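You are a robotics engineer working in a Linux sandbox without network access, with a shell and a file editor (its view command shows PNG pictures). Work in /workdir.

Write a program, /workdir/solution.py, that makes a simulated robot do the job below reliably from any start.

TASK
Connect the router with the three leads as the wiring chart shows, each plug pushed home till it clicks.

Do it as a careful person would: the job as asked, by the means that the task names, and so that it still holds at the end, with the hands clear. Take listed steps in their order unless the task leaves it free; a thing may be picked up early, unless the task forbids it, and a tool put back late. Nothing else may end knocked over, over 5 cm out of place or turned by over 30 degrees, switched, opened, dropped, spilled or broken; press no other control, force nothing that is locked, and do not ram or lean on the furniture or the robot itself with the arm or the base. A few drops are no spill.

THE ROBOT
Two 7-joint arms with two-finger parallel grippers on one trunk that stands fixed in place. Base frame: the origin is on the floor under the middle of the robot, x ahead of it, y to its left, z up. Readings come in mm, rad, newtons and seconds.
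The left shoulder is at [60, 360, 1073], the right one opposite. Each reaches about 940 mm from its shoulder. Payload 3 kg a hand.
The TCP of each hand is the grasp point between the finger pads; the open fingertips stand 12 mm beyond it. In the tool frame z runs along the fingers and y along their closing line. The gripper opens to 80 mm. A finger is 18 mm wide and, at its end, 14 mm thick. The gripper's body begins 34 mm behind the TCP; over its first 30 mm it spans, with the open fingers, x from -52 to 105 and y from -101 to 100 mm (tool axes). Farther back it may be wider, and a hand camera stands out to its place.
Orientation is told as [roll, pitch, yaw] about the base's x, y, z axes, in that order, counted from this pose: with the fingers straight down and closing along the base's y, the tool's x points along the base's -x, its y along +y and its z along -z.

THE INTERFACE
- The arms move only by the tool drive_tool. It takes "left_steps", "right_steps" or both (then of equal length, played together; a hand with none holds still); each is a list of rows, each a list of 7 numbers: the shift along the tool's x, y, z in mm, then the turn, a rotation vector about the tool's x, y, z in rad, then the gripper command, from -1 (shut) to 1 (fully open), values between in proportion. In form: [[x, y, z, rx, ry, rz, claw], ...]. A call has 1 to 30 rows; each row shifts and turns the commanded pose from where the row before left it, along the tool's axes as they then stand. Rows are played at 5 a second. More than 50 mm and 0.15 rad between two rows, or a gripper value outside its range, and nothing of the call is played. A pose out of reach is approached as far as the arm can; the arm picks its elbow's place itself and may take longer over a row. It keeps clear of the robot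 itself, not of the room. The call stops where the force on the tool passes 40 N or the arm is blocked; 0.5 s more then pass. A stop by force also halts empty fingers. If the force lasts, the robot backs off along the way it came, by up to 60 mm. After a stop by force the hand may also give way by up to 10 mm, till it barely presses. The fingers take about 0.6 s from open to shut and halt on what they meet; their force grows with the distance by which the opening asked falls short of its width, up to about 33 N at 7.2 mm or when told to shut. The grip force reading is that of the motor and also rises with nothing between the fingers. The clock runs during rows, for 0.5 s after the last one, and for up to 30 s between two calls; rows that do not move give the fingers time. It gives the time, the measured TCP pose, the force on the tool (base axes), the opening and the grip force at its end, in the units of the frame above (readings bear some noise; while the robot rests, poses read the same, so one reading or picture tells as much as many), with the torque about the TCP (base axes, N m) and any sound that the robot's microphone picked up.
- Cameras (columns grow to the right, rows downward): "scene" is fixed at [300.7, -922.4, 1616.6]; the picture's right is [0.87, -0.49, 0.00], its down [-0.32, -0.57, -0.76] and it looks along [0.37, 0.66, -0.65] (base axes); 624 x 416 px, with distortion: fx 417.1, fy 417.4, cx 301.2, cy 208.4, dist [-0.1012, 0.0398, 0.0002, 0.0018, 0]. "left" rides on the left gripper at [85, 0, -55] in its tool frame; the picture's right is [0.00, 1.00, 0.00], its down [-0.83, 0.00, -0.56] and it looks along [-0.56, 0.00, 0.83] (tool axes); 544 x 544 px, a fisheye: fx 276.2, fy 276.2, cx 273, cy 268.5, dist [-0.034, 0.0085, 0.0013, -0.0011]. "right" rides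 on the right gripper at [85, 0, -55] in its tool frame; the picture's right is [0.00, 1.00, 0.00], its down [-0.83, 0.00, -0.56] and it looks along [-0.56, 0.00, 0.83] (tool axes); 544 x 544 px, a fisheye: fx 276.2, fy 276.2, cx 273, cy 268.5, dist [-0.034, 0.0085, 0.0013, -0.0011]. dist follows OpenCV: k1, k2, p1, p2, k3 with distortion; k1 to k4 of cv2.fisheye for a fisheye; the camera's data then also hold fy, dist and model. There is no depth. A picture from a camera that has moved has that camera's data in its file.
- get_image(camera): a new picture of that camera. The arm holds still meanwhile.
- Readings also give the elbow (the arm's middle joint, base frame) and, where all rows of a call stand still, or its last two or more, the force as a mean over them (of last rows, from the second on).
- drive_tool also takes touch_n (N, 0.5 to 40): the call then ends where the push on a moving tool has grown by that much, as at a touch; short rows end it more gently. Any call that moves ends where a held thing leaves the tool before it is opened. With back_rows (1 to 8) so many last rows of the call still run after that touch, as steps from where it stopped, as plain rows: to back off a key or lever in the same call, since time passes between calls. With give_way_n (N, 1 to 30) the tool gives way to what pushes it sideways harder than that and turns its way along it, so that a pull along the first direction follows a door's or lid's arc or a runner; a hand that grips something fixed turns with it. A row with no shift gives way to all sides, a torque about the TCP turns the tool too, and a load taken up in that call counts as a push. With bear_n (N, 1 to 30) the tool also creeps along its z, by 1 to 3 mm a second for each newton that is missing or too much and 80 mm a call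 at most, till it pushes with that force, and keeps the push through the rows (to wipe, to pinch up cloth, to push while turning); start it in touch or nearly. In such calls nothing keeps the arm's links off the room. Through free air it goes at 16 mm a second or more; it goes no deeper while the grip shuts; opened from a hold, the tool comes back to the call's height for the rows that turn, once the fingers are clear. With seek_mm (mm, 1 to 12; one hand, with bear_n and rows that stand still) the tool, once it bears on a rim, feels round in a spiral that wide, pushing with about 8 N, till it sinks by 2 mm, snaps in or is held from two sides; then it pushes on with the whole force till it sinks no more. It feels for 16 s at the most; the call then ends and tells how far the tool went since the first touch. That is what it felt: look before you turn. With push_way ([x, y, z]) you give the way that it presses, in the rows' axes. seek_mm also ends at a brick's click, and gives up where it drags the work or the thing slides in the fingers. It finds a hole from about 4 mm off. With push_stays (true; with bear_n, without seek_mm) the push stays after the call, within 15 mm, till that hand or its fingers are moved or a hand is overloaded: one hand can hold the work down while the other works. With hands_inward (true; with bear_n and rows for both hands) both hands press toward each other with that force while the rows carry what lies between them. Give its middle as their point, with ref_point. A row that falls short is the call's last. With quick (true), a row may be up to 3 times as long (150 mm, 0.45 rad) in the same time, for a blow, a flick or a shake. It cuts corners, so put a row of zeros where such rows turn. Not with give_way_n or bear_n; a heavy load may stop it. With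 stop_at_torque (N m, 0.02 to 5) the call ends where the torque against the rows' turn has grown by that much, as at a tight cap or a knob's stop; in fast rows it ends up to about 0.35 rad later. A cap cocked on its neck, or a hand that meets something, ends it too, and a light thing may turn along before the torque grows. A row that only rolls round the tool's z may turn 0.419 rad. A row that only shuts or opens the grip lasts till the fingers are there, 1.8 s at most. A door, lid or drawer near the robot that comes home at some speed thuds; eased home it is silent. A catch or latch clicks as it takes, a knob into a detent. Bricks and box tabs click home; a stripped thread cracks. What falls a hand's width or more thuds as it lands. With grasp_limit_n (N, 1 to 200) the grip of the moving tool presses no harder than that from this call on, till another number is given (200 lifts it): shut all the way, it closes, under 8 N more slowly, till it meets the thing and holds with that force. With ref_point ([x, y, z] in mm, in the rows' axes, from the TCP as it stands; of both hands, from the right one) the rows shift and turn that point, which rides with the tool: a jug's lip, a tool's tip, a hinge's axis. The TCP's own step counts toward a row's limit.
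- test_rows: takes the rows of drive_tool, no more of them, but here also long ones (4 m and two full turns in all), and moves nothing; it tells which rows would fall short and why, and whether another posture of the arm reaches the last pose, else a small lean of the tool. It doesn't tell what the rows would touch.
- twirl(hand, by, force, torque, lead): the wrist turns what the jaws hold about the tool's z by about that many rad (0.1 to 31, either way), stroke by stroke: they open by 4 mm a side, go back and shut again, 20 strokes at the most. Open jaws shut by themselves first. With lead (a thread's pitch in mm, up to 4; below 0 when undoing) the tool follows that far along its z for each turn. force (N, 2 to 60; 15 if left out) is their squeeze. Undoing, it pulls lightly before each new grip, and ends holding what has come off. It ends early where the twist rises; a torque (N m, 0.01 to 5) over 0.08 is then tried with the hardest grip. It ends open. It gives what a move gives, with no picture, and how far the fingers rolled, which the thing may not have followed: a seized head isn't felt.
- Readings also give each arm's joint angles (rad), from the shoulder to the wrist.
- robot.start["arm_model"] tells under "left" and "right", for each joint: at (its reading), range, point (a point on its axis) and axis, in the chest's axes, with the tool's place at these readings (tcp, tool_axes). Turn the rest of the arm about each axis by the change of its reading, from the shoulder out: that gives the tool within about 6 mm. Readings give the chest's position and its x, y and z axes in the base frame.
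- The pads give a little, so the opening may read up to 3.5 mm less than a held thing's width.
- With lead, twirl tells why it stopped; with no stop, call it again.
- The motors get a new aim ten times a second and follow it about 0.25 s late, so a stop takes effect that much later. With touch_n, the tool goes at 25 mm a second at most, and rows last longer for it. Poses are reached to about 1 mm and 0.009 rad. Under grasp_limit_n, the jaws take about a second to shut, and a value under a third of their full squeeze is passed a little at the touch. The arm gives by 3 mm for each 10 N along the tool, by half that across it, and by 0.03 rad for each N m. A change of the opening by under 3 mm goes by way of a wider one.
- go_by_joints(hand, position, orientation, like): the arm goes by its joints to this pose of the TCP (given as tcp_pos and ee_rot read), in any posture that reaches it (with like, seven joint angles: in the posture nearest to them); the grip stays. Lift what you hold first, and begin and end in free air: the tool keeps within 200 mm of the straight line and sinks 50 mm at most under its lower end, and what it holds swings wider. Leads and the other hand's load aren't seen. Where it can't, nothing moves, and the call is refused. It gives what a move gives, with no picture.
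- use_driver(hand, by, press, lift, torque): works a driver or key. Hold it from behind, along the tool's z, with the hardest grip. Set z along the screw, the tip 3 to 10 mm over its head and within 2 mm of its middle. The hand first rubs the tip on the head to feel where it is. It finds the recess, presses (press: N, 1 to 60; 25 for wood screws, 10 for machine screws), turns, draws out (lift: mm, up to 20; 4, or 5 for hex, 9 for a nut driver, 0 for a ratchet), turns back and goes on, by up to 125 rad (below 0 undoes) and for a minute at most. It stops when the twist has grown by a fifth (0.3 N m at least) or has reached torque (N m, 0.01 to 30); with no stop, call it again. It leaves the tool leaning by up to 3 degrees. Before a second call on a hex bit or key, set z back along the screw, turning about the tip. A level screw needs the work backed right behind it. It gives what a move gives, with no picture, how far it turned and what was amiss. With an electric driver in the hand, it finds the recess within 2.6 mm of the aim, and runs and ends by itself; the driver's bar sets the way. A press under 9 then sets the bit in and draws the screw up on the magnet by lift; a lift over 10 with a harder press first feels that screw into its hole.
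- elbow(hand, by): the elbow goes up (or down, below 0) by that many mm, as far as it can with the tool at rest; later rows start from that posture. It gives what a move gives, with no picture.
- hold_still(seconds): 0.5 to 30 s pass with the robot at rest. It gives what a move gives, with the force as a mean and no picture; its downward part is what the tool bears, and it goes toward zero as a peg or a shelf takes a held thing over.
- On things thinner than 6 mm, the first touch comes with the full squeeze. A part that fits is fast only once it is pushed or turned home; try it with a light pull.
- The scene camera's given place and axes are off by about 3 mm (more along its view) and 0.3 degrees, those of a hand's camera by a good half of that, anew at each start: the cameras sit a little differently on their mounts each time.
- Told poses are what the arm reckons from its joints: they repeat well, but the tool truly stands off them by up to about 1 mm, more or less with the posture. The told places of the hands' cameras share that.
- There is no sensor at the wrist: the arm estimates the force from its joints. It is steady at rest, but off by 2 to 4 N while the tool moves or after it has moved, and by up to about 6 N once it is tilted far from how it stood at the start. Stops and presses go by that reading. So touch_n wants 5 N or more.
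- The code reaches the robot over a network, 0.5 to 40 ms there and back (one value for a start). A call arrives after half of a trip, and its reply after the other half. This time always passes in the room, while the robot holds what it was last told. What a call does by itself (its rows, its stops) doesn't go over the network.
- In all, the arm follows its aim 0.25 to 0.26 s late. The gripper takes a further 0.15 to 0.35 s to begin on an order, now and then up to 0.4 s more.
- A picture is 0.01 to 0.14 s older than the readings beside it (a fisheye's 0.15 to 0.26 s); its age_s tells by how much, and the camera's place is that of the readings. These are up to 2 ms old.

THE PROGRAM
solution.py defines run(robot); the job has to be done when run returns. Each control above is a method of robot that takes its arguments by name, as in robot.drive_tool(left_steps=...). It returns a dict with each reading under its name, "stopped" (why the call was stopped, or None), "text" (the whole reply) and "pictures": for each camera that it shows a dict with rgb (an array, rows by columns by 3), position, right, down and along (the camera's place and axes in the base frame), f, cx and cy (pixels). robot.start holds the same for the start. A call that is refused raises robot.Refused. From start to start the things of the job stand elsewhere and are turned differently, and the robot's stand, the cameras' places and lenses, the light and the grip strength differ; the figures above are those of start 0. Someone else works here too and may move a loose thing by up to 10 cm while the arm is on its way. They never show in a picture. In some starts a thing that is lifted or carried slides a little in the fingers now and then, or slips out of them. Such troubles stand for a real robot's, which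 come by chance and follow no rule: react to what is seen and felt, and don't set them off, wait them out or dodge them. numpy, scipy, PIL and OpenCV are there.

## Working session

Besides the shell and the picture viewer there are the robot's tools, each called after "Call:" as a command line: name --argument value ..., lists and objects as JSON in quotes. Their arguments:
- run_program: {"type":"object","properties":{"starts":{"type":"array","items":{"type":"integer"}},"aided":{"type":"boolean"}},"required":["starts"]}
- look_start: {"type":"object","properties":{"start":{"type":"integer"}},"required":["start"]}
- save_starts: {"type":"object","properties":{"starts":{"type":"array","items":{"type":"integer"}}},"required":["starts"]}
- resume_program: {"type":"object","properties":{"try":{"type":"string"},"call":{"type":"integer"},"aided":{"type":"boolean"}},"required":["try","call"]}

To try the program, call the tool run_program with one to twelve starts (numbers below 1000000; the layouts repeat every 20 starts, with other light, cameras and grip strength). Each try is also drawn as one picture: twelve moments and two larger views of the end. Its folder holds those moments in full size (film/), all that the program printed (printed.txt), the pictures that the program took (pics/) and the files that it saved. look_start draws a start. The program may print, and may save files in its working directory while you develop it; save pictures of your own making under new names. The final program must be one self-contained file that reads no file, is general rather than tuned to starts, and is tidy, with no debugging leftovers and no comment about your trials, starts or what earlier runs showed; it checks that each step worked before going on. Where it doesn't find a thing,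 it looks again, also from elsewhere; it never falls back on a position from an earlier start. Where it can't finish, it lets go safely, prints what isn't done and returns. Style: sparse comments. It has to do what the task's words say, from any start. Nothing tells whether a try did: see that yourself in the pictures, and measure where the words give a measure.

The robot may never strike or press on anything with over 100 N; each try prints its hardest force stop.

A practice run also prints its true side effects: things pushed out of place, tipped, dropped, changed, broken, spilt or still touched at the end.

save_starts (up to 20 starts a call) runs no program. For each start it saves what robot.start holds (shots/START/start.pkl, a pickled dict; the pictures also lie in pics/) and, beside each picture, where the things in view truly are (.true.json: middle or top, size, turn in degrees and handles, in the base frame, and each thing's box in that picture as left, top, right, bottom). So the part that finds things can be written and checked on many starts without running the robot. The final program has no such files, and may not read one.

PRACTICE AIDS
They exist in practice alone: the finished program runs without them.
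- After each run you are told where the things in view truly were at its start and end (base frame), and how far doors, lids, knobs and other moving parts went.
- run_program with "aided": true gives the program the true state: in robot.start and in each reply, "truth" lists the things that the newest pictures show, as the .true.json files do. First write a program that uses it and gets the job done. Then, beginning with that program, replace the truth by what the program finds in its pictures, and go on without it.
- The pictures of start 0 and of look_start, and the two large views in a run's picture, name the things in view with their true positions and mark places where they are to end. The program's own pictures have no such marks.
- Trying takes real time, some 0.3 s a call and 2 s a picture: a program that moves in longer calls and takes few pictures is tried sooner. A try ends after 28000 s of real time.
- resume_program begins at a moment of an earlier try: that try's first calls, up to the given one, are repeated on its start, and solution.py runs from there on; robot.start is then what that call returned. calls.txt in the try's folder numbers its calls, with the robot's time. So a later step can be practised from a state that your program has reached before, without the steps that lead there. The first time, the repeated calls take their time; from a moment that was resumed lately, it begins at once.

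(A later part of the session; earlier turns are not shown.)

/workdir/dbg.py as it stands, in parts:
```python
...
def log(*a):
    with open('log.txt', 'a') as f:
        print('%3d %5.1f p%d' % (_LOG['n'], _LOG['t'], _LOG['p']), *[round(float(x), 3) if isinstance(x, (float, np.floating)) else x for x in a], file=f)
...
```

Call:
run_program --starts '[21,22,23,24,25,26,28,29,30,31,32,33]' --aided true

```text
start 21: the program ran to its end; ended at 122 s after 94 calls; force stops 0; side effects: none; picture: runs/010_start21/film.png
truly, at the start (base frame, mm): blue lead middle [658.0, 3.0, 804.0]; blue plug middle [601.0, 186.0, 806.0], turned 12.0 degrees; blue plug middle [708.0, -181.0, 806.0], turned -171.0 degrees; yellow lead middle [654.0, -2.0, 803.0]; yellow plug middle [667.0, 189.0, 806.0], turned -7.0 degrees; yellow plug middle [666.0, -194.0, 806.0], turned -172.0 degrees; black lead middle [611.0, -84.0, 803.0]; black plug middle [630.0, 101.0, 807.0], turned -17.0 degrees; black plug middle [646.0, -269.0, 806.0], turned -161.0 degrees; remote control middle [720.0, -400.0, 809.0], turned 160.0 degrees
truly, at the end (base frame, mm): blue lead middle [632.0, 0.0, 805.0]; blue plug middle [602.0, 187.0, 806.0], turned 20.0 degrees; blue plug middle [603.0, -187.0, 806.0], turned 163.0 degrees; yellow lead middle [633.0, -1.0, 803.0]; yellow plug middle [667.0, 188.0, 806.0], turned -7.0 degrees; yellow plug middle [573.0, -183.0, 806.0], turned 157.0 degrees; black lead middle [785.0, -153.0, 955.0]; black plug middle [783.0, -58.0, 860.0], turned 90.0 degrees; black plug middle [783.0, -235.0, 860.0], turned 90.0 degrees; remote control middle [720.0, -400.0, 809.0], turned 160.0 degrees; folded blue t-shirt middle [652.0, 509.0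, 771.0], turned -89.0 degrees; wiring chart middle [884.0, -555.0, 933.0], turned -90.0 degrees; folded blue t-shirt middle [655.0, 513.0, 750.0], turned -91.0 degrees; top sideboard drawer middle [712.0, -450.0, 630.0], slid to 0.0 (shut 0.0, open 308.0)
truly, parts that move: top sideboard drawer slides from 0 (shut) to 308 (open) mm: 0 at the start, 0 to 0 on the way, 0 at the end; yellow spray button slides from 0 (shut) to 5 (open) mm: -0 at the start, -0 to -0 on the way, -0 at the end; left sideboard door turns from 0 (shut) to 108 (open) degrees: 0 at the start, 0 to 0 on the way, 0 at the end
trouble: no room at all

start 22: the program ran to its end; ended at 212 s after 163 calls; force stops 0; side effects: none; picture: runs/010_start22/film.png
truly, at the start (base frame, mm): blue lead middle [708.0, -25.0, 803.0]; blue plug middle [719.0, 167.0, 806.0], turned -3.0 degrees; blue plug middle [698.0, -218.0, 806.0], turned 177.0 degrees; yellow lead middle [646.0, -1.0, 803.0]; yellow plug middle [633.0, 191.0, 806.0], turned 4.0 degrees; yellow plug middle [659.0, -193.0, 806.0], turned -176.0 degrees; black lead middle [605.0, -146.0, 803.0]; black plug middle [606.0, 45.0, 806.0], turned 0.0 degrees; black plug middle [604.0, -336.0, 806.0], turned 180.0 degrees; remote control middle [720.0, -400.0, 809.0], turned 160.0 degrees
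truly, at the end (base frame, mm): blue lead middle [785.0, 120.0, 962.0]; blue plug middle [783.0, 169.0, 859.0], turned 90.0 degrees; blue plug middle [783.0, 86.0, 859.0], turned 90.0 degrees; yellow lead middle [784.0, -59.0, 954.0]; yellow plug middle [783.0, 38.0, 859.0], turned 90.0 degrees; yellow plug middle [783.0, -143.0, 859.0], turned 90.0 degrees; black lead middle [787.0, -153.0, 955.0]; black plug middle [783.0, -58.0, 860.0], turned 90.0 degrees; black plug middle [783.0, -235.0, 860.0], turned 90.0 degrees; remote control middle [720.0, -400.0, 809.0], turned 160.0 degrees; folded blue t-shirt middle [652.0, 509.0, 771.0], turned -89.0 degrees; folded blue t-shirt middle [655.0, 513.0, 750.0], turned -91.0 degrees; top sideboard drawer middle [712.0, -450.0, 630.0], slid to 0.0 (shut 0.0, open 308.0); wiring chart middle [882.0, -570.0, 933.0], turned -90.0 degrees
truly, parts that move: top sideboard drawer slides from 0 (shut) to 308 (open) mm: 0 at the start, 0 to 0 on the way, 0 at the end; left sideboard door turns from 0 (shut) to 108 (open) degrees: 0 at the start, 0 to 0 on the way, 0 at the end; yellow spray button slides from 0 (shut) to 5 (open) mm: -0 at the start, -0 to -0 on the way, -0 at the end

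start 23: the program ran to its end; ended at 262 s after 202 calls; force stops 0; side effects: none; picture: runs/010_start23/film.png
truly, at the start (base frame, mm): blue lead middle [712.0, 65.0, 803.0]; blue plug middle [717.0, 257.0, 806.0], turned -2.0 degrees; blue plug middle [706.0, -127.0, 806.0], turned 178.0 degrees; yellow lead middle [651.0, 34.0, 803.0]; yellow plug middle [647.0, 227.0, 806.0], turned 1.0 degrees; yellow plug middle [655.0, -158.0, 806.0], turned -179.0 degrees; black lead middle [619.0, -56.0, 803.0]; black plug middle [624.0, 135.0, 806.0], turned -1.0 degrees; black plug middle [615.0, -247.0, 806.0], turned 179.0 degrees; remote control middle [720.0, -350.0, 809.0], turned 160.0 degrees
truly, at the end (base frame, mm): blue lead middle [784.0, 170.0, 962.0]; blue plug middle [783.0, 219.0, 859.0], turned 90.0 degrees; blue plug middle [782.0, 136.0, 859.0], turned 90.0 degrees; yellow lead middle [784.0, -9.0, 954.0]; yellow plug middle [783.0, 88.0, 859.0], turned 90.0 degrees; yellow plug middle [783.0, -93.0, 859.0], turned 90.0 degrees; black lead middle [786.0, -103.0, 955.0]; black plug middle [783.0, -8.0, 860.0], turned 90.0 degrees; black plug middle [783.0, -185.0, 860.0], turned 91.0 degrees; remote control middle [720.0, -350.0, 809.0], turned 160.0 degrees; folded blue t-shirt middle [652.0, 559.0, 771.0], turned -89.0 degrees; wiring chart middle [884.0, -505.0, 933.0], turned -90.0 degrees; folded blue t-shirt middle [655.0, 563.0, 750.0], turned -91.0 degrees; top sideboard drawer middle [712.0, -400.0, 630.0], slid to 0.0 (shut 0.0, open 308.0)
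truly, parts that move: top sideboard drawer slides from 0 (shut) to 308 (open) mm: 0 at the start, 0 to 0 on the way, 0 at the end; yellow spray button slides from 0 (shut) to 5 (open) mm: -0 at the start, -0 to -0 on the way, -0 at the end; left sideboard door turns from 0 (shut) to 108 (open) degrees: 0 at the start, 0 to 0 on the way, 0 at the end

start 24: the program ran to its end; ended at 124 s after 104 calls; force stops 0; side effects: yellow lead b is still touched; picture: runs/010_start24/film.png
truly, at the start (base frame, mm): blue lead middle [712.0, -3.0, 803.0]; blue plug middle [702.0, 190.0, 806.0], turned 3.0 degrees; blue plug middle [732.0, -194.0, 806.0], turned -171.0 degrees; yellow lead middle [653.0, -1.0, 803.0]; yellow plug middle [641.0, 190.0, 806.0], turned 0.0 degrees; yellow plug middle [700.0, -187.0, 806.0], turned -159.0 degrees; black lead middle [620.0, -138.0, 803.0]; black plug middle [614.0, 53.0, 806.0], turned 3.0 degrees; black plug middle [630.0, -329.0, 806.0], turned -177.0 degrees; remote control middle [720.0, -400.0, 809.0], turned 160.0 degrees
truly, at the end (base frame, mm): blue lead middle [712.0, -3.0, 803.0]; blue plug middle [702.0, 190.0, 806.0], turned 3.0 degrees; blue plug middle [732.0, -194.0, 806.0], turned -171.0 degrees; yellow lead middle [657.0, -37.0, 847.0]; yellow plug middle [683.0, 144.0, 806.0], turned -6.0 degrees; yellow plug middle [617.0, -205.0, 855.0], turned 161.0 degrees; black lead middle [785.0, -154.0, 955.0]; black plug middle [783.0, -58.0, 860.0], turned 90.0 degrees; black plug middle [783.0, -235.0, 860.0], turned 90.0 degrees; remote control middle [720.0, -400.0, 809.0], turned 160.0 degrees; top sideboard drawer middle [712.0, -450.0, 630.0], slid to 0.0 (shut 0.0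, open 308.0); wiring chart middle [884.0, -555.0, 933.0], turned -90.0 degrees; folded blue t-shirt middle [652.0, 508.0, 771.0], turned -89.0 degrees
truly, parts that move: top sideboard drawer slides from 0 (shut) to 308 (open) mm: 0 at the start, 0 to 0 on the way, 0 at the end; yellow spray button slides from 0 (shut) to 5 (open) mm: -0 at the start, -0 to -0 on the way, -0 at the end; left sideboard door turns from 0 (shut) to 108 (open) degrees: 0 at the start, 0 to 0 on the way, 0 at the end; middle sideboard drawer slides from 0 (shut) to 308 (open) mm: 0 at the start, 0 to 0 on the way, 0 at the end
trouble: stopped in row 11 (left hand): the held thing left the tool; the commanded pose is now the measured one

start 25: the program ran to its end; ended at 210 s after 163 calls; force stops 0; side effects: none; picture: runs/010_start25/film.png
truly, at the start (base frame, mm): blue lead middle [709.0, 44.0, 803.0]; blue plug middle [709.0, 236.0, 806.0], turned 0.0 degrees; blue plug middle [709.0, -149.0, 806.0], turned 180.0 degrees; yellow lead middle [655.0, 87.0, 803.0]; yellow plug middle [633.0, 279.0, 806.0], turned 6.0 degrees; yellow plug middle [676.0, -104.0, 806.0], turned -174.0 degrees; black lead middle [609.0, -17.0, 803.0]; black plug middle [599.0, 174.0, 806.0], turned 3.0 degrees; black plug middle [619.0, -207.0, 806.0], turned -177.0 degrees; remote control middle [720.0, -300.0, 809.0], turned 160.0 degrees; blue pot lid middle [680.0, -600.0, 831.0], turned 90.0 degrees; wiring chart middle [878.0, -478.0, 933.0], turned -90.0 degrees
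truly, at the end (base frame, mm): blue lead middle [792.0, 219.0, 962.0]; blue plug middle [783.0, 270.0, 859.0], turned 90.0 degrees; blue plug middle [784.0, 186.0, 859.0], turned 90.0 degrees; yellow lead middle [787.0, 41.0, 954.0]; yellow plug middle [783.0, 138.0, 859.0], turned 91.0 degrees; yellow plug middle [783.0, -43.0, 858.0], turned 90.0 degrees; black lead middle [789.0, -54.0, 955.0]; black plug middle [784.0, 42.0, 860.0], turned 89.0 degrees; black plug middle [783.0, -135.0, 860.0], turned 90.0 degrees; remote control middle [720.0, -300.0, 809.0], turned 160.0 degrees; folded blue t-shirt middle [652.0, 609.0, 771.0], turned -89.0 degrees; folded blue t-shirt middle [655.0, 613.0, 750.0], turned -91.0 degrees; top sideboard drawer middle [712.0, -350.0, 630.0], slid to 0.0 (shut 0.0, open 308.0); wiring chart middle [878.0, -478.0, 933.0], turned -90.0 degrees
truly, parts that move: top sideboard drawer slides from 0 (shut) to 308 (open) mm: 0 at the start, 0 to 0 on the way, 0 at the end; left sideboard door turns from 0 (shut) to 108 (open) degrees: 0 at the start, 0 to 0 on the way, 0 at the end; yellow spray button slides from 0 (shut) to 5 (open) mm: -0 at the start, -0 to -0 on the way, -0 at the end

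start 26: the program ran to its end; ended at 212 s after 163 calls; force stops 0; side effects: none; picture: runs/010_start26/film.png
truly, at the start (base frame, mm): blue lead middle [693.0, 15.0, 803.0]; blue plug middle [672.0, 207.0, 806.0], turned 6.0 degrees; blue plug middle [714.0, -176.0, 806.0], turned -174.0 degrees; yellow lead middle [641.0, -9.0, 803.0]; yellow plug middle [609.0, 181.0, 806.0], turned 9.0 degrees; yellow plug middle [672.0, -199.0, 806.0], turned -170.0 degrees; black lead middle [620.0, -109.0, 803.0]; black plug middle [582.0, 78.0, 806.0], turned 18.0 degrees; black plug middle [634.0, -299.0, 806.0], turned -178.0 degrees; remote control middle [720.0, -400.0, 809.0], turned 160.0 degrees
truly, at the end (base frame, mm): blue lead middle [787.0, 120.0, 962.0]; blue plug middle [783.0, 169.0, 858.0], turned 91.0 degrees; blue plug middle [783.0, 86.0, 858.0], turned 90.0 degrees; yellow lead middle [785.0, -59.0, 954.0]; yellow plug middle [783.0, 38.0, 859.0], turned 89.0 degrees; yellow plug middle [783.0, -142.0, 859.0], turned 90.0 degrees; black lead middle [787.0, -154.0, 955.0]; black plug middle [783.0, -58.0, 860.0], turned 89.0 degrees; black plug middle [783.0, -235.0, 860.0], turned 89.0 degrees; remote control middle [720.0, -400.0, 809.0], turned 160.0 degrees; folded blue t-shirt middle [652.0, 509.0, 771.0], turned -89.0 degrees; folded blue t-shirt middle [655.0, 513.0, 750.0], turned -91.0 degrees; wiring chart middle [877.0, -568.0, 933.0], turned -90.0 degrees; top sideboard drawer middle [712.0, -450.0, 630.0], slid to 0.0 (shut 0.0, open 308.0)
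truly, parts that move: top sideboard drawer slides from 0 (shut) to 308 (open) mm: 0 at the start, 0 to 0 on the way, 0 at the end; left sideboard door turns from 0 (shut) to 108 (open) degrees: 0 at the start, 0 to 0 on the way, 0 at the end; yellow spray button slides from 0 (shut) to 5 (open) mm: -0 at the start, -0 to -0 on the way, -0 at the end

start 28: the program ran to its end; ended at 228 s after 180 calls; force stops 0; side effects: none; picture: runs/010_start28/film.png
truly, at the start (base frame, mm): blue lead middle [702.0, -48.0, 803.0]; blue plug middle [692.0, 144.0, 806.0], turned 3.0 degrees; blue plug middle [711.0, -241.0, 806.0], turned -177.0 degrees; yellow lead middle [652.0, -7.0, 803.0]; yellow plug middle [637.0, 185.0, 806.0], turned 4.0 degrees; yellow plug middle [666.0, -199.0, 806.0], turned -176.0 degrees; black lead middle [600.0, -18.0, 803.0]; black plug middle [605.0, 172.0, 806.0], turned -2.0 degrees; black plug middle [594.0, -209.0, 806.0], turned 178.0 degrees; remote control middle [720.0, -400.0, 809.0], turned 160.0 degrees
truly, at the end (base frame, mm): blue lead middle [702.0, -48.0, 803.0]; blue plug middle [692.0, 144.0, 806.0], turned 3.0 degrees; blue plug middle [711.0, -241.0, 806.0], turned -177.0 degrees; yellow lead middle [652.0, -7.0, 803.0]; yellow plug middle [637.0, 185.0, 806.0], turned 4.0 degrees; yellow plug middle [666.0, -199.0, 806.0], turned -176.0 degrees; black lead middle [600.0, -18.0, 803.0]; black plug middle [605.0, 172.0, 806.0], turned -2.0 degrees; black plug middle [594.0, -209.0, 806.0], turned 178.0 degrees; remote control middle [720.0, -400.0, 809.0], turned 160.0 degrees; folded blue t-shirt middle [652.0, 508.0, 771.0], turned -89.0 degrees; wiring chart middle [884.0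, -555.0, 933.0], turned -90.0 degrees; folded blue t-shirt middle [655.0, 512.0, 750.0], turned -91.0 degrees; top sideboard drawer middle [712.0, -450.0, 630.0], slid to 0.0 (shut 0.0, open 308.0)
truly, parts that move: top sideboard drawer slides from 0 (shut) to 308 (open) mm: 0 at the start, 0 to 0 on the way, 0 at the end; yellow spray button slides from 0 (shut) to 5 (open) mm: -0 at the start, -0 to -0 on the way, -0 at the end
trouble: the black plug is no longer where it was
trouble: the black plug is no longer where it was
trouble: the black plug is no longer where it was
trouble: the black plug is no longer where it was
trouble: the black plug is no longer where it was
trouble: the black plug is no longer where it was
trouble: the black plug is no longer where it was
trouble: the black plug is no longer where it was
trouble: the black plug is no longer where it was
trouble: the black plug is no longer where it was
trouble: the black plug is no longer where it was
trouble: the black plug is no longer where it was
trouble: the black plug is no longer where it was
trouble: the black plug is no longer where it was
trouble: the black plug is no longer where it was
trouble: the black plug is no longer where it was
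trouble: the black plug is no longer where it was
trouble: the black plug is no longer where it was
trouble: the black plug is no longer where it was
trouble: the black plug is no longer where it was

start 29: the program ran to its end; ended at 221 s after 175 calls; force stops 0; side effects: none; picture: runs/010_start29/film.png
truly, at the start (base frame, mm): blue lead middle [660.0, -104.0, 803.0]; blue plug middle [669.0, 89.0, 806.0], turned -3.0 degrees; blue plug middle [651.0, -296.0, 806.0], turned 177.0 degrees; yellow lead middle [604.0, -72.0, 803.0]; yellow plug middle [622.0, 119.0, 806.0], turned -5.0 degrees; yellow plug middle [586.0, -264.0, 806.0], turned 175.0 degrees; black lead middle [571.0, -170.0, 803.0]; black plug middle [582.0, 20.0, 806.0], turned -4.0 degrees; black plug middle [558.0, -360.0, 806.0], turned 176.0 degrees; remote control middle [670.0, -450.0, 809.0], turned 160.0 degrees
truly, at the end (base frame, mm): blue lead middle [735.0, 70.0, 962.0]; blue plug middle [733.0, 120.0, 859.0], turned 90.0 degrees; blue plug middle [733.0, 36.0, 859.0], turned 90.0 degrees; yellow lead middle [734.0, -110.0, 954.0]; yellow plug middle [733.0, -12.0, 859.0], turned 90.0 degrees; yellow plug middle [733.0, -193.0, 859.0], turned 90.0 degrees; black lead middle [737.0, -203.0, 955.0]; black plug middle [733.0, -108.0, 860.0], turned 90.0 degrees; black plug middle [733.0, -285.0, 860.0], turned 90.0 degrees; remote control middle [670.0, -450.0, 809.0], turned 160.0 degrees; folded blue t-shirt middle [602.0, 458.0, 771.0], turned -89.0 degrees; folded blue t-shirt middle [605.0, 463.0, 750.0], turned -91.0 degrees; top sideboard drawer middle [662.0, -500.0, 630.0], slid to 0.0 (shut 0.0, open 308.0); wiring chart middle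 [828.0, -642.0, 933.0], turned -89.0 degrees
truly, parts that move: top sideboard drawer slides from 0 (shut) to 308 (open) mm: 0 at the start, 0 to 0 on the way, 0 at the end; yellow spray button slides from 0 (shut) to 5 (open) mm: -0 at the start, -0 to -0 on the way, -0 at the end; left sideboard door turns from 0 (shut) to 108 (open) degrees: 0 at the start, 0 to 0 on the way, 0 at the end

start 30: the program ran to its end; ended at 206 s after 166 calls; force stops 0; side effects: none; picture: runs/010_start30/film.png
truly, at the start (base frame, mm): blue lead middle [716.0, 19.0, 803.0]; blue plug middle [721.0, 211.0, 806.0], turned -1.0 degrees; blue plug middle [711.0, -174.0, 806.0], turned 179.0 degrees; yellow lead middle [678.0, -15.0, 803.0]; yellow plug middle [675.0, 177.0, 806.0], turned 1.0 degrees; yellow plug middle [680.0, -208.0, 806.0], turned -179.0 degrees; black lead middle [601.0, -107.0, 803.0]; black plug middle [595.0, 83.0, 806.0], turned 2.0 degrees; black plug middle [606.0, -298.0, 806.0], turned -178.0 degrees; remote control middle [720.0, -350.0, 809.0], turned 160.0 degrees
truly, at the end (base frame, mm): blue lead middle [784.0, 170.0, 962.0]; blue plug middle [783.0, 219.0, 858.0], turned 90.0 degrees; blue plug middle [782.0, 136.0, 859.0], turned 90.0 degrees; yellow lead middle [784.0, -9.0, 954.0]; yellow plug middle [783.0, 88.0, 859.0], turned 90.0 degrees; yellow plug middle [783.0, -93.0, 859.0], turned 91.0 degrees; black lead middle [785.0, -104.0, 955.0]; black plug middle [783.0, -8.0, 860.0], turned 90.0 degrees; black plug middle [782.0, -185.0, 860.0], turned 90.0 degrees; remote control middle [720.0, -350.0, 809.0], turned 160.0 degrees; folded blue t-shirt middle [652.0, 558.0, 771.0], turned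 -89.0 degrees; wiring chart middle [881.0, -496.0, 933.0], turned -89.0 degrees; folded blue t-shirt middle [655.0, 562.0, 750.0], turned -91.0 degrees; top sideboard drawer middle [712.0, -400.0, 630.0], slid to 0.0 (shut 0.0, open 308.0)
truly, parts that move: top sideboard drawer slides from 0 (shut) to 308 (open) mm: 0 at the start, 0 to 0 on the way, 0 at the end; left sideboard door turns from 0 (shut) to 108 (open) degrees: 0 at the start, 0 to 0 on the way, 0 at the end; middle sideboard drawer slides from 0 (shut) to 308 (open) mm: 0 at the start, 0 to 0 on the way, 0 at the end; yellow spray button slides from 0 (shut) to 5 (open) mm: -0 at the start, -0 to -0 on the way, -0 at the end

start 31: the program ran to its end; ended at 259 s after 180 calls; force stops 0; side effects: none; picture: runs/010_start31/film.png
truly, at the start (base frame, mm): blue lead middle [660.0, 62.0, 803.0]; blue plug middle [594.0, 242.0, 806.0], turned 19.0 degrees; blue plug middle [698.0, -123.0, 806.0], turned -179.0 degrees; yellow lead middle [645.0, 69.0, 805.0]; yellow plug middle [674.0, 258.0, 806.0], turned -13.0 degrees; yellow plug middle [647.0, -123.0, 806.0], turned -171.0 degrees; black lead middle [608.0, -27.0, 803.0]; black plug middle [601.0, 164.0, 806.0], turned 2.0 degrees; black plug middle [614.0, -217.0, 806.0], turned -178.0 degrees; remote control middle [720.0, -350.0, 809.0], turned 160.0 degrees
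truly, at the end (base frame, mm): blue lead middle [660.0, 62.0, 803.0]; blue plug middle [594.0, 242.0, 806.0], turned 19.0 degrees; blue plug middle [698.0, -123.0, 806.0], turned -179.0 degrees; yellow lead middle [645.0, 69.0, 805.0]; yellow plug middle [674.0, 258.0, 806.0], turned -13.0 degrees; yellow plug middle [647.0, -123.0, 806.0], turned -171.0 degrees; black lead middle [608.0, -27.0, 803.0]; black plug middle [601.0, 164.0, 806.0], turned 2.0 degrees; black plug middle [614.0, -217.0, 806.0], turned -178.0 degrees; remote control middle [720.0, -350.0, 809.0], turned 160.0 degrees; folded blue t-shirt middle [652.0, 559.0, 771.0], turned -89.0 degrees; wiring chart middle [884.0, -505.0, 933.0], turned -90.0 degrees; folded blue t-shirt middle [655.0, 563.0, 750.0], turned -91.0 degrees; top sideboard drawer middle [712.0, -400.0, 630.0], slid to 0.0 (shut 0.0, open 308.0)
truly, parts that move: top sideboard drawer slides from 0 (shut) to 308 (open) mm: 0 at the start, 0 to 0 on the way, 0 at the end
trouble: the black plug is no longer where it was
trouble: the black plug is no longer where it was
trouble: the black plug is no longer where it was
trouble: the black plug is no longer where it was
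trouble: the black plug is no longer where it was
trouble: the black plug is no longer where it was
trouble: the black plug is no longer where it was
trouble: the black plug is no longer where it was
trouble: the black plug is no longer where it was
trouble: the black plug is no longer where it was
trouble: the black plug is no longer where it was
trouble: the black plug is no longer where it was
trouble: the black plug is no longer where it was
trouble: the black plug is no longer where it was
trouble: the black plug is no longer where it was
trouble: the black plug is no longer where it was
trouble: the black plug is no longer where it was
trouble: the black plug is no longer where it was
trouble: the black plug is no longer where it was
trouble: the black plug is no longer where it was

start 32: the program ran to its end; ended at 222 s after 175 calls; force stops 0; side effects: none; picture: runs/010_start32/film.png
truly, at the start (base frame, mm): blue lead middle [717.0, 12.0, 803.0]; blue plug middle [717.0, 204.0, 806.0], turned 0.0 degrees; blue plug middle [718.0, -181.0, 806.0], turned -180.0 degrees; yellow lead middle [656.0, -15.0, 803.0]; yellow plug middle [671.0, 177.0, 806.0], turned -4.0 degrees; yellow plug middle [640.0, -207.0, 806.0], turned 175.0 degrees; black lead middle [611.0, -114.0, 803.0]; black plug middle [594.0, 76.0, 806.0], turned 5.0 degrees; black plug middle [627.0, -304.0, 806.0], turned -175.0 degrees
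truly, at the end (base frame, mm): blue lead middle [784.0, 120.0, 962.0]; blue plug middle [783.0, 170.0, 859.0], turned 89.0 degrees; blue plug middle [783.0, 86.0, 859.0], turned 90.0 degrees; yellow lead middle [785.0, -59.0, 954.0]; yellow plug middle [783.0, 38.0, 859.0], turned 90.0 degrees; yellow plug middle [783.0, -143.0, 858.0], turned 91.0 degrees; black lead middle [787.0, -153.0, 955.0]; black plug middle [783.0, -58.0, 860.0], turned 90.0 degrees; black plug middle [783.0, -235.0, 860.0], turned 90.0 degrees; remote control middle [720.0, -400.0, 809.0], turned 160.0 degrees; folded blue t-shirt middle [652.0, 509.0, 771.0], turned -89.0 degrees; wiring chart middle [884.0, -555.0, 933.0], turned -90.0 degrees; folded blue t-shirt middle [655.0, 513.0, 750.0], turned -91.0 degrees; top sideboard drawer middle [712.0, -450.0, 630.0], slid to 0.0 (shut 0.0, open 308.0)
truly, parts that move: top sideboard drawer slides from 0 (shut) to 308 (open) mm: 0 at the start, 0 to 0 on the way, 0 at the end; left sideboard door turns from 0 (shut) to 108 (open) degrees: 0 at the start, 0 to 0 on the way, 0 at the end

start 33: the program ran to its end; ended at 102 s after 85 calls; force stops 0; side effects: none; picture: runs/010_start33/film.png
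truly, at the start (base frame, mm): blue lead middle [717.0, 37.0, 803.0]; blue plug middle [715.0, 230.0, 806.0], turned 0.0 degrees; blue plug middle [718.0, -155.0, 806.0], turned -180.0 degrees; yellow lead middle [635.0, 29.0, 803.0]; yellow plug middle [620.0, 221.0, 806.0], turned 4.0 degrees; yellow plug middle [650.0, -163.0, 806.0], turned -176.0 degrees; black lead middle [596.0, -42.0, 803.0]; black plug middle [593.0, 149.0, 806.0], turned 1.0 degrees; black plug middle [600.0, -232.0, 806.0], turned -179.0 degrees; remote control middle [720.0, -350.0, 809.0], turned 160.0 degrees
truly, at the end (base frame, mm): blue lead middle [717.0, 37.0, 803.0]; blue plug middle [715.0, 230.0, 806.0], turned 0.0 degrees; blue plug middle [718.0, -155.0, 806.0], turned -180.0 degrees; yellow lead middle [637.0, 20.0, 803.0]; yellow plug middle [623.0, 212.0, 806.0], turned 3.0 degrees; yellow plug middle [650.0, -172.0, 806.0], turned -178.0 degrees; black lead middle [786.0, -103.0, 955.0]; black plug middle [783.0, -8.0, 860.0], turned 89.0 degrees; black plug middle [783.0, -185.0, 860.0], turned 91.0 degrees; remote control middle [720.0, -350.0, 809.0], turned 160.0 degrees; folded blue t-shirt middle [652.0, 559.0, 771.0], turned -89.0 degrees; top sideboard drawer middle [712.0, -400.0, 630.0], slid to 0.0 (shut 0.0, open 308.0); wiring chart middle [884.0, -505.0, 933.0], turned -90.0 degrees; left sideboard door middle [589.0, 59.0, 425.0], turned to 0.0 degrees (shut 0.0, open 108.0)
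truly, parts that move: top sideboard drawer slides from 0 (shut) to 308 (open) mm: 0 at the start, 0 to 0 on the way, 0 at the end; yellow spray button slides from 0 (shut) to 5 (open) mm: -0 at the start, -0 to -0 on the way, -0 at the end; left sideboard door turns from 0 (shut) to 108 (open) degrees: 0 at the start, 0 to 0 on the way, 0 at the end
trouble: stopped in row 1 (left hand): the held thing left the tool; the commanded pose is now the measured one
```

```bash
cd /workdir; cat > lg.sh <<'E'
# usage: lg.sh rundir [from] [to] [all]
awk -v a=${2:-0} -v b=${3:-9999} '$1>=a && $1<=b' runs/$1/log.txt | { [ -n "$4" ] && cat || grep -v '   \.' ; } | sed 's/array//g; s/np.float64//g; s/  */ /g; s/; the commanded pose is now the measured one//' | cut -c1-${W:-230}
E
sh lg.sh 010_start28 0 28; sh lg.sh 010_start31 0 28; echo; sh lg.sh 010_start21 60; echo; sh lg.sh 010_start24 92 200 a;  echo; sh lg.sh 010_start33 76 200 a; grep -h board runs/010*/log.txt | sed 's/np.float64//' | cut -c1-70
```

```text
 16 15.8 p8 board [783.1 37.2 846.4] ((0.2225226915660243), ([4, 4, 3, 2, 3, 4, 4]))
 20 17.9 p10 leads [('black', np.False_, [([-178.6, 135.1]), ([-188.5, -247.8])]), ('yellow', np.False_, [([-146.3, 145.2]), ([-117.7, -235.7])]), ('blue', np.False_, [([-91.3, 104.4]), ([ -71.9, -277.1])])]
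 20 17.9 p10 cramped ['left'] {'left': (([-174., 90., -44.]), (15.0))} {}
 23 22.7 p11 look left [-179.3 134.7 -39.5] 87.563 0.159 moved [-0.7 -0.4 0. ]
 23 22.7 p11 PRINT trouble: the black plug is no longer where it was
 28 27.1 p13 leads [('black', np.False_, [([-178.5, 135.4]), ([-188.4, -247.7])]), ('yellow', np.False_, [([-146.3, 145.3]), ([-117.6, -235.7])]), ('blue', np.False_, [([-91.2, 104.7]), ([ -71.8, -277.1])])]
 28 27.1 p13 cramped ['left'] {'left': (([-173., 90., -44.]), (15.0))} {}
 16 16.6 p8 board [783.1 87.9 846.5] ((0.18445175815415252), ([4, 4, 3, 2, 3, 4, 4]))
 20 19.5 p10 leads [('black', np.False_, [([-181.8, 76.1]), ([-168.5, -305.3])]), ('yellow', np.False_, [([-109.4, 168.3]), ([-136.1, -209.3])]), ('blue', np.True_, [([-188.7, 152.5]), ([ -85.1, -208.7])])]
 20 19.5 p10 cramped ['left'] {} {'left': ([-200. , 68.1, -39.5])}
 23 25.5 p11 look left [-181.9 76.1 -39.5] 91.521 0.12 moved [-0.1 0. 0. ]
 23 25.5 p11 PRINT trouble: the black plug is no longer where it was
 28 31.2 p13 leads [('black', np.False_, [([-181.7, 76. ]), ([-168.3, -305.2])]), ('yellow', np.False_, [([-109.3, 168.3]), ([-135.8, -209. ])]), ('blue', np.True_, [([-188.6, 152.4]), ([ -84.7, -208.5])])]
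 28 31.2 p13 cramped ['left'] {} {'left': ([-200. , 68. , -39.5])}

 63 79.1 p19 hold right 12.2 [-0.2 0.1 -2.8] [0. 3.4 0. ] 0.006
 65 84.0 p19 insert right OUT [0.4 0.4 0.3] snap
 72 91.2 p21 leads [('blue', np.False_, [([-181.2, 147.4]), ([ -75.6, -218.3])]), ('yellow', np.True_, [([-116.4, 149.1]), ([-117.1, -230.7])])]
 72 91.2 p21 cramped ['right'] {} {}
 72 91.2 p21 clearing yellow right
 75 96.6 p22 look right [-117.5 -230.2 -39.5] -82.11 0.003 moved [-0.4 0.5 0. ]
 82 106.0 p24 leads [('blue', np.False_, [([-181.3, 147.3]), ([ -75.8, -218.4])]), ('yellow', np.True_, [([-116.5, 148.8]), ([-209.8, -218.4])])]
 82 106.0 p24 cramped ['right'] {'right': (([ -68.2, -202.7, -43. ]), (96.0))} {}
 85 111.3 p25 look right [ -76.3 -217.8 -39.5] -79.985 0.003 moved [-0.4 0.6 0. ]
 92 120.6 p27 leads [('blue', np.False_, [([-179.7, 147.8]), ([-180.3, -223.1])]), ('yellow', np.True_, [([-116.3, 148.5]), ([-209.7, -218.5])])]
 92 120.6 p27 cramped ['right'] {} {}
 92 120.6 p27 PRINT trouble: no room at all

 92 112.3 p26 .drive r [607.0, -184.4, 851.8] w24.8 F[0.7, -0.9, 1.6] 
 93 113.3 p26 .hold_ {'seconds': 0.5} 
 94 113.3 p27 .truth right bla[783, -58, 860]y90t1 bla[783, -235, 860]y90t0 blu[702, 190, 806]y3t90 blu[732, -194, 806]y-171t90 rem[720, -400, 809]y160t0 yel[641, 172, 830]y-1t53 yel[604, -195, 806]y171t90
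 94 113.3 p27 look right [-178.5 -230.6 -39.5] -98.978 0.007 moved [-1.5 -4.6 0. ]
 95 114.2 p27 .drive r [606.0, -188.9, 834.2] w24.8 F[0.5, -1.4, 0.3] 
 96 115.4 p27 .drive {'touch_n': 10} r [605.1, -189.2, 817.7] w24.8 F[0.6, -2.1, -0.5] 
 97 116.7 p27 .drive r [605.2, -189.2, 817.7] w14.3 F[0.7, -1.1, -0.1] 
 98 118.6 p27 .drive r [607.1, -179.4, 842.0] w14.3 F[0.3, -0.4, -0.1] 
 99 119.6 p27 .hold_ {'seconds': 0.5} 
100 119.6 p28 .truth right bla[783, -58, 860]y90t1 bla[783, -235, 860]y90t0 blu[702, 190, 806]y3t90 blu[732, -194, 806]y-171t90 rem[720, -400, 809]y160t0 yel[641, 172, 830]y-1t53 yel[607, -178, 829]y171t54
100 119.6 p28 hold right 14.3 [-0.3 -0.3 -4.6] [-0. 4.9 0. ] 0.009
101 122.4 p28 .drive l [682.1, 78.8, 887.3] w0.0 F[-1.6, -0.6, -0.2] r [616.3, -209.3, 867.6] w14.3 F[1.0, -1.8, -0.1] STOP stopped in row 11 (left hand): the held thing left the tool 
101 122.4 p28 PRINT trouble: stopped in row 11 (left hand): the held thing left the tool
102 123.4 p28 .hold_ {'seconds': 0.5} 
103 123.4 p29 .truth left bla[783, -58, 860]y90t1 bla[783, -235, 860]y90t0 blu[702, 190, 806]y3t90 blu[732, -194, 806]y-171t90 rem[720, -400, 809]y160t0 yel[683, 144, 806]y-6t90 yel[617, -205, 855]y161t46
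104 123.4 p30 .truth right bla[783, -58, 860]y90t1 bla[783, -235, 860]y90t0 blu[702, 190, 806]y3t90 blu[732, -194, 806]y-171t90 rem[720, -400, 809]y160t0 yel[683, 144, 806]y-6t90 yel[617, -205, 855]y161t46

 76 94.6 p22 .drive l [619.8, 214.9, 834.4] w25.2 F[2.9, -2.0, -1.0] 
 77 95.8 p22 .drive {'touch_n': 10} l [620.7, 214.4, 817.0] w25.2 F[2.5, -2.6, -1.0] 
 78 97.1 p22 .drive l [620.7, 214.5, 816.9] w14.3 F[2.4, -2.2, -1.6] 
 79 98.8 p22 .drive l [621.6, 204.3, 842.5] w0.0 F[0.7, -0.1, -1.1] 
 80 99.8 p22 .hold_ {'seconds': 0.5} 
 81 99.8 p23 .truth left bla[783, -8, 860]y89t0 bla[783, -185, 860]y91t0 blu[715, 230, 806]y0t90 blu[718, -155, 806]y-180t90 rem[720, -350, 809]y160t0 yel[623, 212, 806]y3t90 yel[650, -172, 806]y-178t90
 81 99.8 p23 hold left 0.0 [0. 0. 0.] [0. 0. 0.] 1.0
 82 100.6 p23 .drive r [648.2, -147.0, 891.9] w46.5 F[-0.4, -2.3, -0.5] STOP stopped in row 1 (left hand): the held thing left the tool 
 82 100.6 p23 PRINT trouble: stopped in row 1 (left hand): the held thing left the tool
 83 101.6 p23 .hold_ {'seconds': 0.5} 
 84 101.6 p24 .truth left bla[783, -8, 860]y89t0 bla[783, -185, 860]y91t0 blu[715, 230, 806]y0t90 blu[718, -155, 806]y-180t90 rem[720, -350, 809]y160t0 yel[623, 212, 806]y3t90 yel[650, -172, 806]y-178t90
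 85 101.6 p25 .truth right bla[783, -8, 860]y89t0 bla[783, -185, 860]y91t0 blu[715, 230, 806]y0t90 blu[718, -155, 806]y-180t90 rem[720, -350, 809]y160t0 yel[623, 212, 806]y3t90 yel[650, -172, 806]y-178t90
 16  17.3 p8 board [782.9  37.1 846. ] ((0.21150092610852683), array([
 16  15.6 p8 board [782.6  37.3 846.6] ((0.21296930092740315), array([
 16  17.5 p8 board [782.5  87.7 845.8] ((0.2117950204482027), array([4
 16  15.4 p8 board [782.7  38.  846.3] ((0.23540550745445082), array([
 16  17.4 p8 board [783.9 137.8 847.8] ((0.2664510669480325), array([4
 16  16.2 p8 board [783.5  38.4 847. ] ((0.2189214050749686), array([4
 16  15.8 p8 board [783.1  37.2 846.4] ((0.2225226915660243), array([4
 16  15.6 p8 board [732.7 -12.4 846.1] ((0.14417586610587815), array([
 16  16.4 p8 board [782.8  87.1 846. ] ((0.21144070933263803), array([
 16  16.6 p8 board [783.1  87.9 846.5] ((0.18445175815415252), array([
 16  15.7 p8 board [783.1  38.7 846.6] ((0.1592013936181682), array([4
 16  16.9 p8 board [783.1  88.1 846.4] ((0.1589340652910894), array([4
```

```bash
cd /workdir && for s in 22 23 25 26 29 30 32 33 24; do echo == $s; grep -E 'insert|hold (left|right)' runs/010_start$s/log.txt | grep -v '   \.' | awk '{$1="";$2="";print}' | sed 's/  */ /g; s/hold //; s/\[ /[/g; s/left/L/; s/right/R/' | tr '\n' '|' | sed 's/snap|/snap\n/g'; done | cut -c1-200 | head -70
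```

```text
== 22
 p12 L 12.6 [0.5 0.3 -1.8] [0. 4.2 0. ] 0.031| p14 R 12.6 [-0.1 -0.1 -2.3] [0. 2. -0.] 0.029| p15 L 12.6 [0. 0.4 -2.2] [0. 4.8 -0. ] 0.02| p15 insert L POWER [-0.5 0.5 0.4] snap
 p16 R 12.6 [-1.4 0.3 -5.2] [0. 4.4 -0. ] 0.043| p16 insert R OUT [-0.3 0.1 -0.6] snap
 p23 L 14.6 [0.5 0.8 -4. ] [-0. 3.3 -0. ] 0.004| p25 R 14.6 [-0.5 0.6 -2.2] [-0. 4.1 -0. ] 0.014| p26 L 14.6 [-0. 0.5 -5.5] [0. -0.1 0. ] 0.013| p26 insert L LAN 1 [-0.2 1.7 0.8] snap
 p27 R 14.6 [0.1 -0. -5.7] [-0. 2.2 0. ] 0.031| p27 insert R media LAN [-0.5 0.6 -0.2] snap
 p35 L 14.6 [-0.4 0.2 -4.7] [-0. -1.4 -0. ] 0.008| p37 R 14.6 [-0.5 0.3 -5.9] [-0. -1.5 -0. ] 0.009| p38 L 14.6 [-0.4 0.1 -4.6] [-0. 3.5 0. ] 0.007| p38 insert L modem LAN [-0.8 0.3 -0. ] snap
 p39 R 14.6 [-0.1 0.1 -5.3] [0. 2. 0.] 0.002| p39 insert R WAN [-0.1 0.4 0.4] snap
== 23
 p15 L 12.6 [0.1 0.8 -0.2] [-0. 2. 0.] 0.031| p17 R 12.6 [0.1 -0.4 -1.8] [-0. 1.4 0. ] 0.023| p18 L 12.6 [1. 0.6 -1.6] [-0. 2.3 -0. ] 0.045| p18 insert L POWER [0.2 1.2 0.4] snap
 p19 R 12.6 [0.3 -0.3 -1.9] [-0. 3.5 0. ] 0.016| p19 insert R OUT [0.2 -0.4 -0.2] snap
 p27 L 14.6 [0.3 -0.6 -0.9] [0. 3.5 -0. ] 0.012| p29 R 14.3 [-0.5 -1. -3.7] [-0. 4. -0.] 0.021| p30 L 14.3 [0.8 -0.5 -4.7] [-0. 2.8 0. ] 0.008| p30 insert L LAN 1 [-0.9 0.5 0. ] snap
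 p31 R 14.3 [-0. -0.9 -5.3] [0. 2.8 -0. ] 0.033| p31 insert R media LAN [-0.2 -0.9 0.1] snap
 p45 L 14.3 [-0.3 -0.3 -2.3] [-0. 3. -0.] 0.009| p47 R 14.3 [-0.5 0. -3.7] [-0. 2.9 -0. ] 0.014| p48 L 14.3 [0.7 -0.5 -3.1] [-0. 2.2 -0. ] 0.008| p48 insert L modem LAN [0.1 -0. 0.3] snap
 p49 R 14.3 [0. 1. -4.5] [0. 3.2 -0. ] 0.004| p49 insert R WAN [-0.2 0.6 -0.4] snap
== 25
 p12 L 12.3 [0.2 -0.1 -3.2] [-0. -3.2 -0. ] 0.026| p14 R 12.3 [0.8 -1.9 9.5] [0. 4.8 -0. ] 0.135| p15 L 12.3 [-0.7 -0.7 -4.6] [0. -2.7 0. ] 0.024| p15 insert L POWER [-0.5 -0.1 0.2] snap
 p16 R 12.3 [-1.6 -2. 5.8] [0. 20.9 -0. ] 0.132| p16 insert R OUT [-1.4 0.6 -1.7] snap
 p23 L 14.4 [-0.1 -0.3 -3.3] [-0. 5.6 -0. ] 0.027| p25 R 14.6 [-1.3 0.6 -7.3] [0. 2.8 0. ] 0.007| p26 L 14.4 [-1.1 -0.7 -5.4] [-0. 5.6 0. ] 0.017| p26 insert L LAN 1 [-1.6 -0.8 0.3] snap
 p27 R 14.6 [-1.5 1.1 -10.6] [-0. -2.9 -0. ] 0.021| p27 insert R media LAN [-1.3 0.3 -0.9] snap
 p35 L 14.4 [-1.2 -0.4 -4.8] [0. 3.4 0. ] 0.014| p37 R 13.9 [3. 1.4 -16. ] [-0. 2.2 0. ] 0.032| p38 L 14.4 [-1.2 -0.2 -5.2] [-0. 3.8 0. ] 0.011| p38 insert L modem LAN [-0.8 -0.4 0.3] snap
 p39 R 13.9 [2.8 -0.2 -17. ] [-0. -0.3 -0. ] 0.025| p39 insert R WAN [-4.7 -0.8 2.6] snap
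== 26
 p12 L 12.2 [-0.3 -0. -3.4] [-0. 5.5 -0. ] 0.033| p14 R 12.2 [-0.5 1. -2.2] [0. 2.9 -0. ] 0.057| p15 L 12.2 [-0. 0.3 -1.9] [0. 6.1 0. ] 0.044| p15 insert L POWER [-1. 0.1 0.2] snap
 p16 R 12.2 [-1.2 0.5 -1.4] [-0. 2.7 -0. ] 0.076| p16 insert R OUT [-1.3 -0.5 -0.7] snap
 p23 L 14.2 [-0.8 -0.4 -6. ] [-0. -5.2 -0. ] 0.005| p25 R 14.2 [0.2 -0.3 -4.5] [-0. 4. 0.] 0.009| p26 L 14.2 [-0.3 -0.4 -7.7] [0. 3.8 -0. ] 0.013| p26 insert L LAN 1 [-1.3 -0.3 0.9] snap
 p27 R 14.2 [0.3 -0.4 -6.4] [-0. 2.8 -0. ] 0.011| p27 insert R media LAN [-1. -0.4 0.9] snap
 p35 L 14.2 [-1. -0.3 -6.8] [-0. -9.2 0. ] 0.006| p37 R 14.4 [-1.2 -1.3 -7.5] [-0. -2. 0.] 0.009| p38 L 14.2 [-1. -0.9 -8.3] [0. -6.1 -0. ] 0.009| p38 insert L modem LAN [-1.4 -0.8 0.4] snap
 p39 R 14.2 [-0.3 -1.2 -6.8] [-0. 2.8 -0. ] 0.002| p39 insert R WAN [-1.8 -0.6 -0.4] snap
== 29
 p15 L 12.2 [-0.1 -0.4 -1.7] [0. 0.5 -0. ] 0.028| p17 R 12.2 [-0.2 0.5 -2.2] [0. 3.5 0. ] 0.029| p18 L 12.2 [-0.4 -0.3 -3.3] [0. 3.1 -0. ] 0.007| p18 insert L POWER [-1. 0.6 -0.3] snap
 p19 R 12.2 [-0.2 0.5 -1.9] [0. 2.6 -0. ] 0.036| p19 insert R OUT [-1.3 0.2 -0.3] snap
 p26 L 14.4 [0.1 -0.4 -3.1] [0. 2.5 -0. ] 0.004| p28 R 14.1 [-0.7 0.3 -4.4] [0. 4.3 0. ] 0.006| p29 L 14.4 [-0.1 -0.1 -6.4] [-0. 2.8 -0. ] 0.009| p29 insert L LAN 1 [-1.2 0.1 0.1] snap
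 p30 R 14.1 [-0.9 0.6 -7.7] [-0. 2. 0.] 0.02| p30 insert R media LAN [-1.3 0.2 0. ] snap
 p38 L 14.1 [-0.2 -0.1 -3.3] [-0. 4.2 -0. ] 0.003| p40 R 14.1 [-1. 1.2 -4.8] [-0. -0. -0.] 0.014| p41 L 14.1 [0.5 -0.6 -5.2] [0. 4.1 -0. ] 0.003| p41 insert L modem LAN [-1.3 0.5 -0.4] snap
 p42 R 14.1 [-1.2 1.8 -6. ] [0. 3. -0.] 0.001| p42 insert R WAN [-0.6 1.1 -0.1] snap
== 30
 p12 L 12.6 [0.4 -0.5 -1. ] [-0. 0.8 -0. ] 0.023| p14 R 12.6 [0.2 -0.9 -0.1] [-0. 4.9 -0. ] 0.042| p15 L 12.6 [0.4 -0.1 -2.1] [-0. 2.9 -0. ] 0.021| p15 insert L POWER [-0.5 0.3 0.3] snap
 p16 R 12.6 [-0.3 -1.1 0.4] [-0. 5.4 0. ] 0.037| p16 insert R OUT [0.3 0.1 -0.6] snap
 p24 L 14.4 [0.5 0.8 -2.8] [-0. 2.8 0. ] 0.009| p26 R 14.4 [0.1 -1. -2.3] [0. 5.2 -0. ] 0.027| p27 L 14.4 [0.7 0.2 -4.2] [-0. 1.7 0. ] 0.011| p27 insert L LAN 1 [-0.4 0.9 0.8] snap
 p28 R 14.8 [-0.1 -0.1 -5.2] [0. 4.7 -0. ] 0.022| p28 insert R media LAN [0.1 -0.4 0.1] snap
 p36 L 14.4 [0.1 0.3 -4.1] [0. 1.2 0. ] 0.012| p38 R 14.4 [-0.8 -0.7 -4.9] [-0. 0.2 0. ] 0.007| p39 L 14.4 [-0.1 0.2 -4. ] [0. 1.8 -0. ] 0.009| p39 insert L modem LAN [-0.4 0.3 0.4] snap
 p40 R 14.4 [-1.3 -0.5 -3.1] [0. 5.4 -0. ] 0.014| p40 insert R WAN [0.3 -0. -0.3] snap
== 32
 p12 L 12.4 [0.8 -0.4 -2.1] [0. 2.5 -0. ] 0.043| p14 R 12.2 [-0.3 -0.6 -3.4] [0. -0.3 -0. ] 0.005| p15 L 12.4 [0.2 -1.2 -2.5] [0. 2.5 -0. ] 0.028| p15 insert L POWER [-0.8 -0.7 0.3] snap
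 p16 R 12.2 [-1. -1. -3.2] [0. 2.6 -0. ] 0.022| p16 insert R OUT [-1.3 -0.9 -0.4] snap
 p26 L 14.2 [0.1 0.4 -3.9] [0. 3.5 -0. ] 0.012| p28 R 14.3 [-0.2 -0.2 -3.2] [0. 4.9 -0. ] 0.01| p29 L 14.3 [-1.2 0.4 -5.6] [0. 3.9 -0. ] 0.026| p29 insert L LAN 1 [-0.9 -0.3 -0.4] snap
 p30 R 14.3 [-0.4 -1. -6.1] [0. 4.4 -0. ] 0.025| p30 insert R media LAN [-1. -0.8 -0.2] snap
 p38 L 14.3 [-0.6 0.2 -6.1] [0. 1.2 -0. ] 0.011| p40 R 14.2 [-0.3 -0.1 -4. ] [-0. 2. -0.] 0.009| p41 L 14.2 [-1. -0.1 -5. ] [-0. 2.7 0. ] 0.013| p41 insert L modem LAN [-0.5 0.2 -0.6] snap
 p42 R 14.2 [-0.4 -0.1 -5. ] [0. 3.1 0. ] 0.003| p42 insert R WAN [-0.9 -0.1 0.1] snap
== 33
 p15 L 12.6 [-0.9 0.2 -1.9] [0. 3. 0.] 0.008| p17 R 12.6 [-0. 1.6 -1.7] [0. 1.9 0. ] 0.029| p18 L 12.6 [-0.5 -1.3 -1.9] [-0. 4.7 -0. ] 0.041| p18 insert L POWER [-0.6 -0.1 -0.8] snap
 p19 R 12.6 [0.1 0.9 -1.1] [0. 3.8 -0. ] 0.079| p19 insert R OUT [-0.9 0.1 -0.9] snap
 p23 L 0.0 [0. 0. 0.] [0. 0. 0.] 1.0|== 24
 p15 L 12.2 [-0.2 -1.1 -1.2] [-0. 2.6 0. ] 0.05| p17 R 12.2 [0.4 -0.9 3.5] [-0. 4.4 0. ] 0.067| p18 L 12.2 [0. -1.3 -3.8] [-0. 2.7 -0. ] 0.043| p18 insert L POWER [-0.7 0.2 1.2] snap
 p19 R 12.2 [0. -0.9 -4.6] [-0. 5.3 -0. ] 0.084| p19 insert R OUT [-0.6 -0.3 0.2] snap
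 p26 L 14.3 [0.7 -0.6 -2.6] [0. 2.2 -0. ] 0.004| p28 R 14.3 [-0.3 -0.3 -4.6] [-0. 4.9 0. ] 0.009|
```

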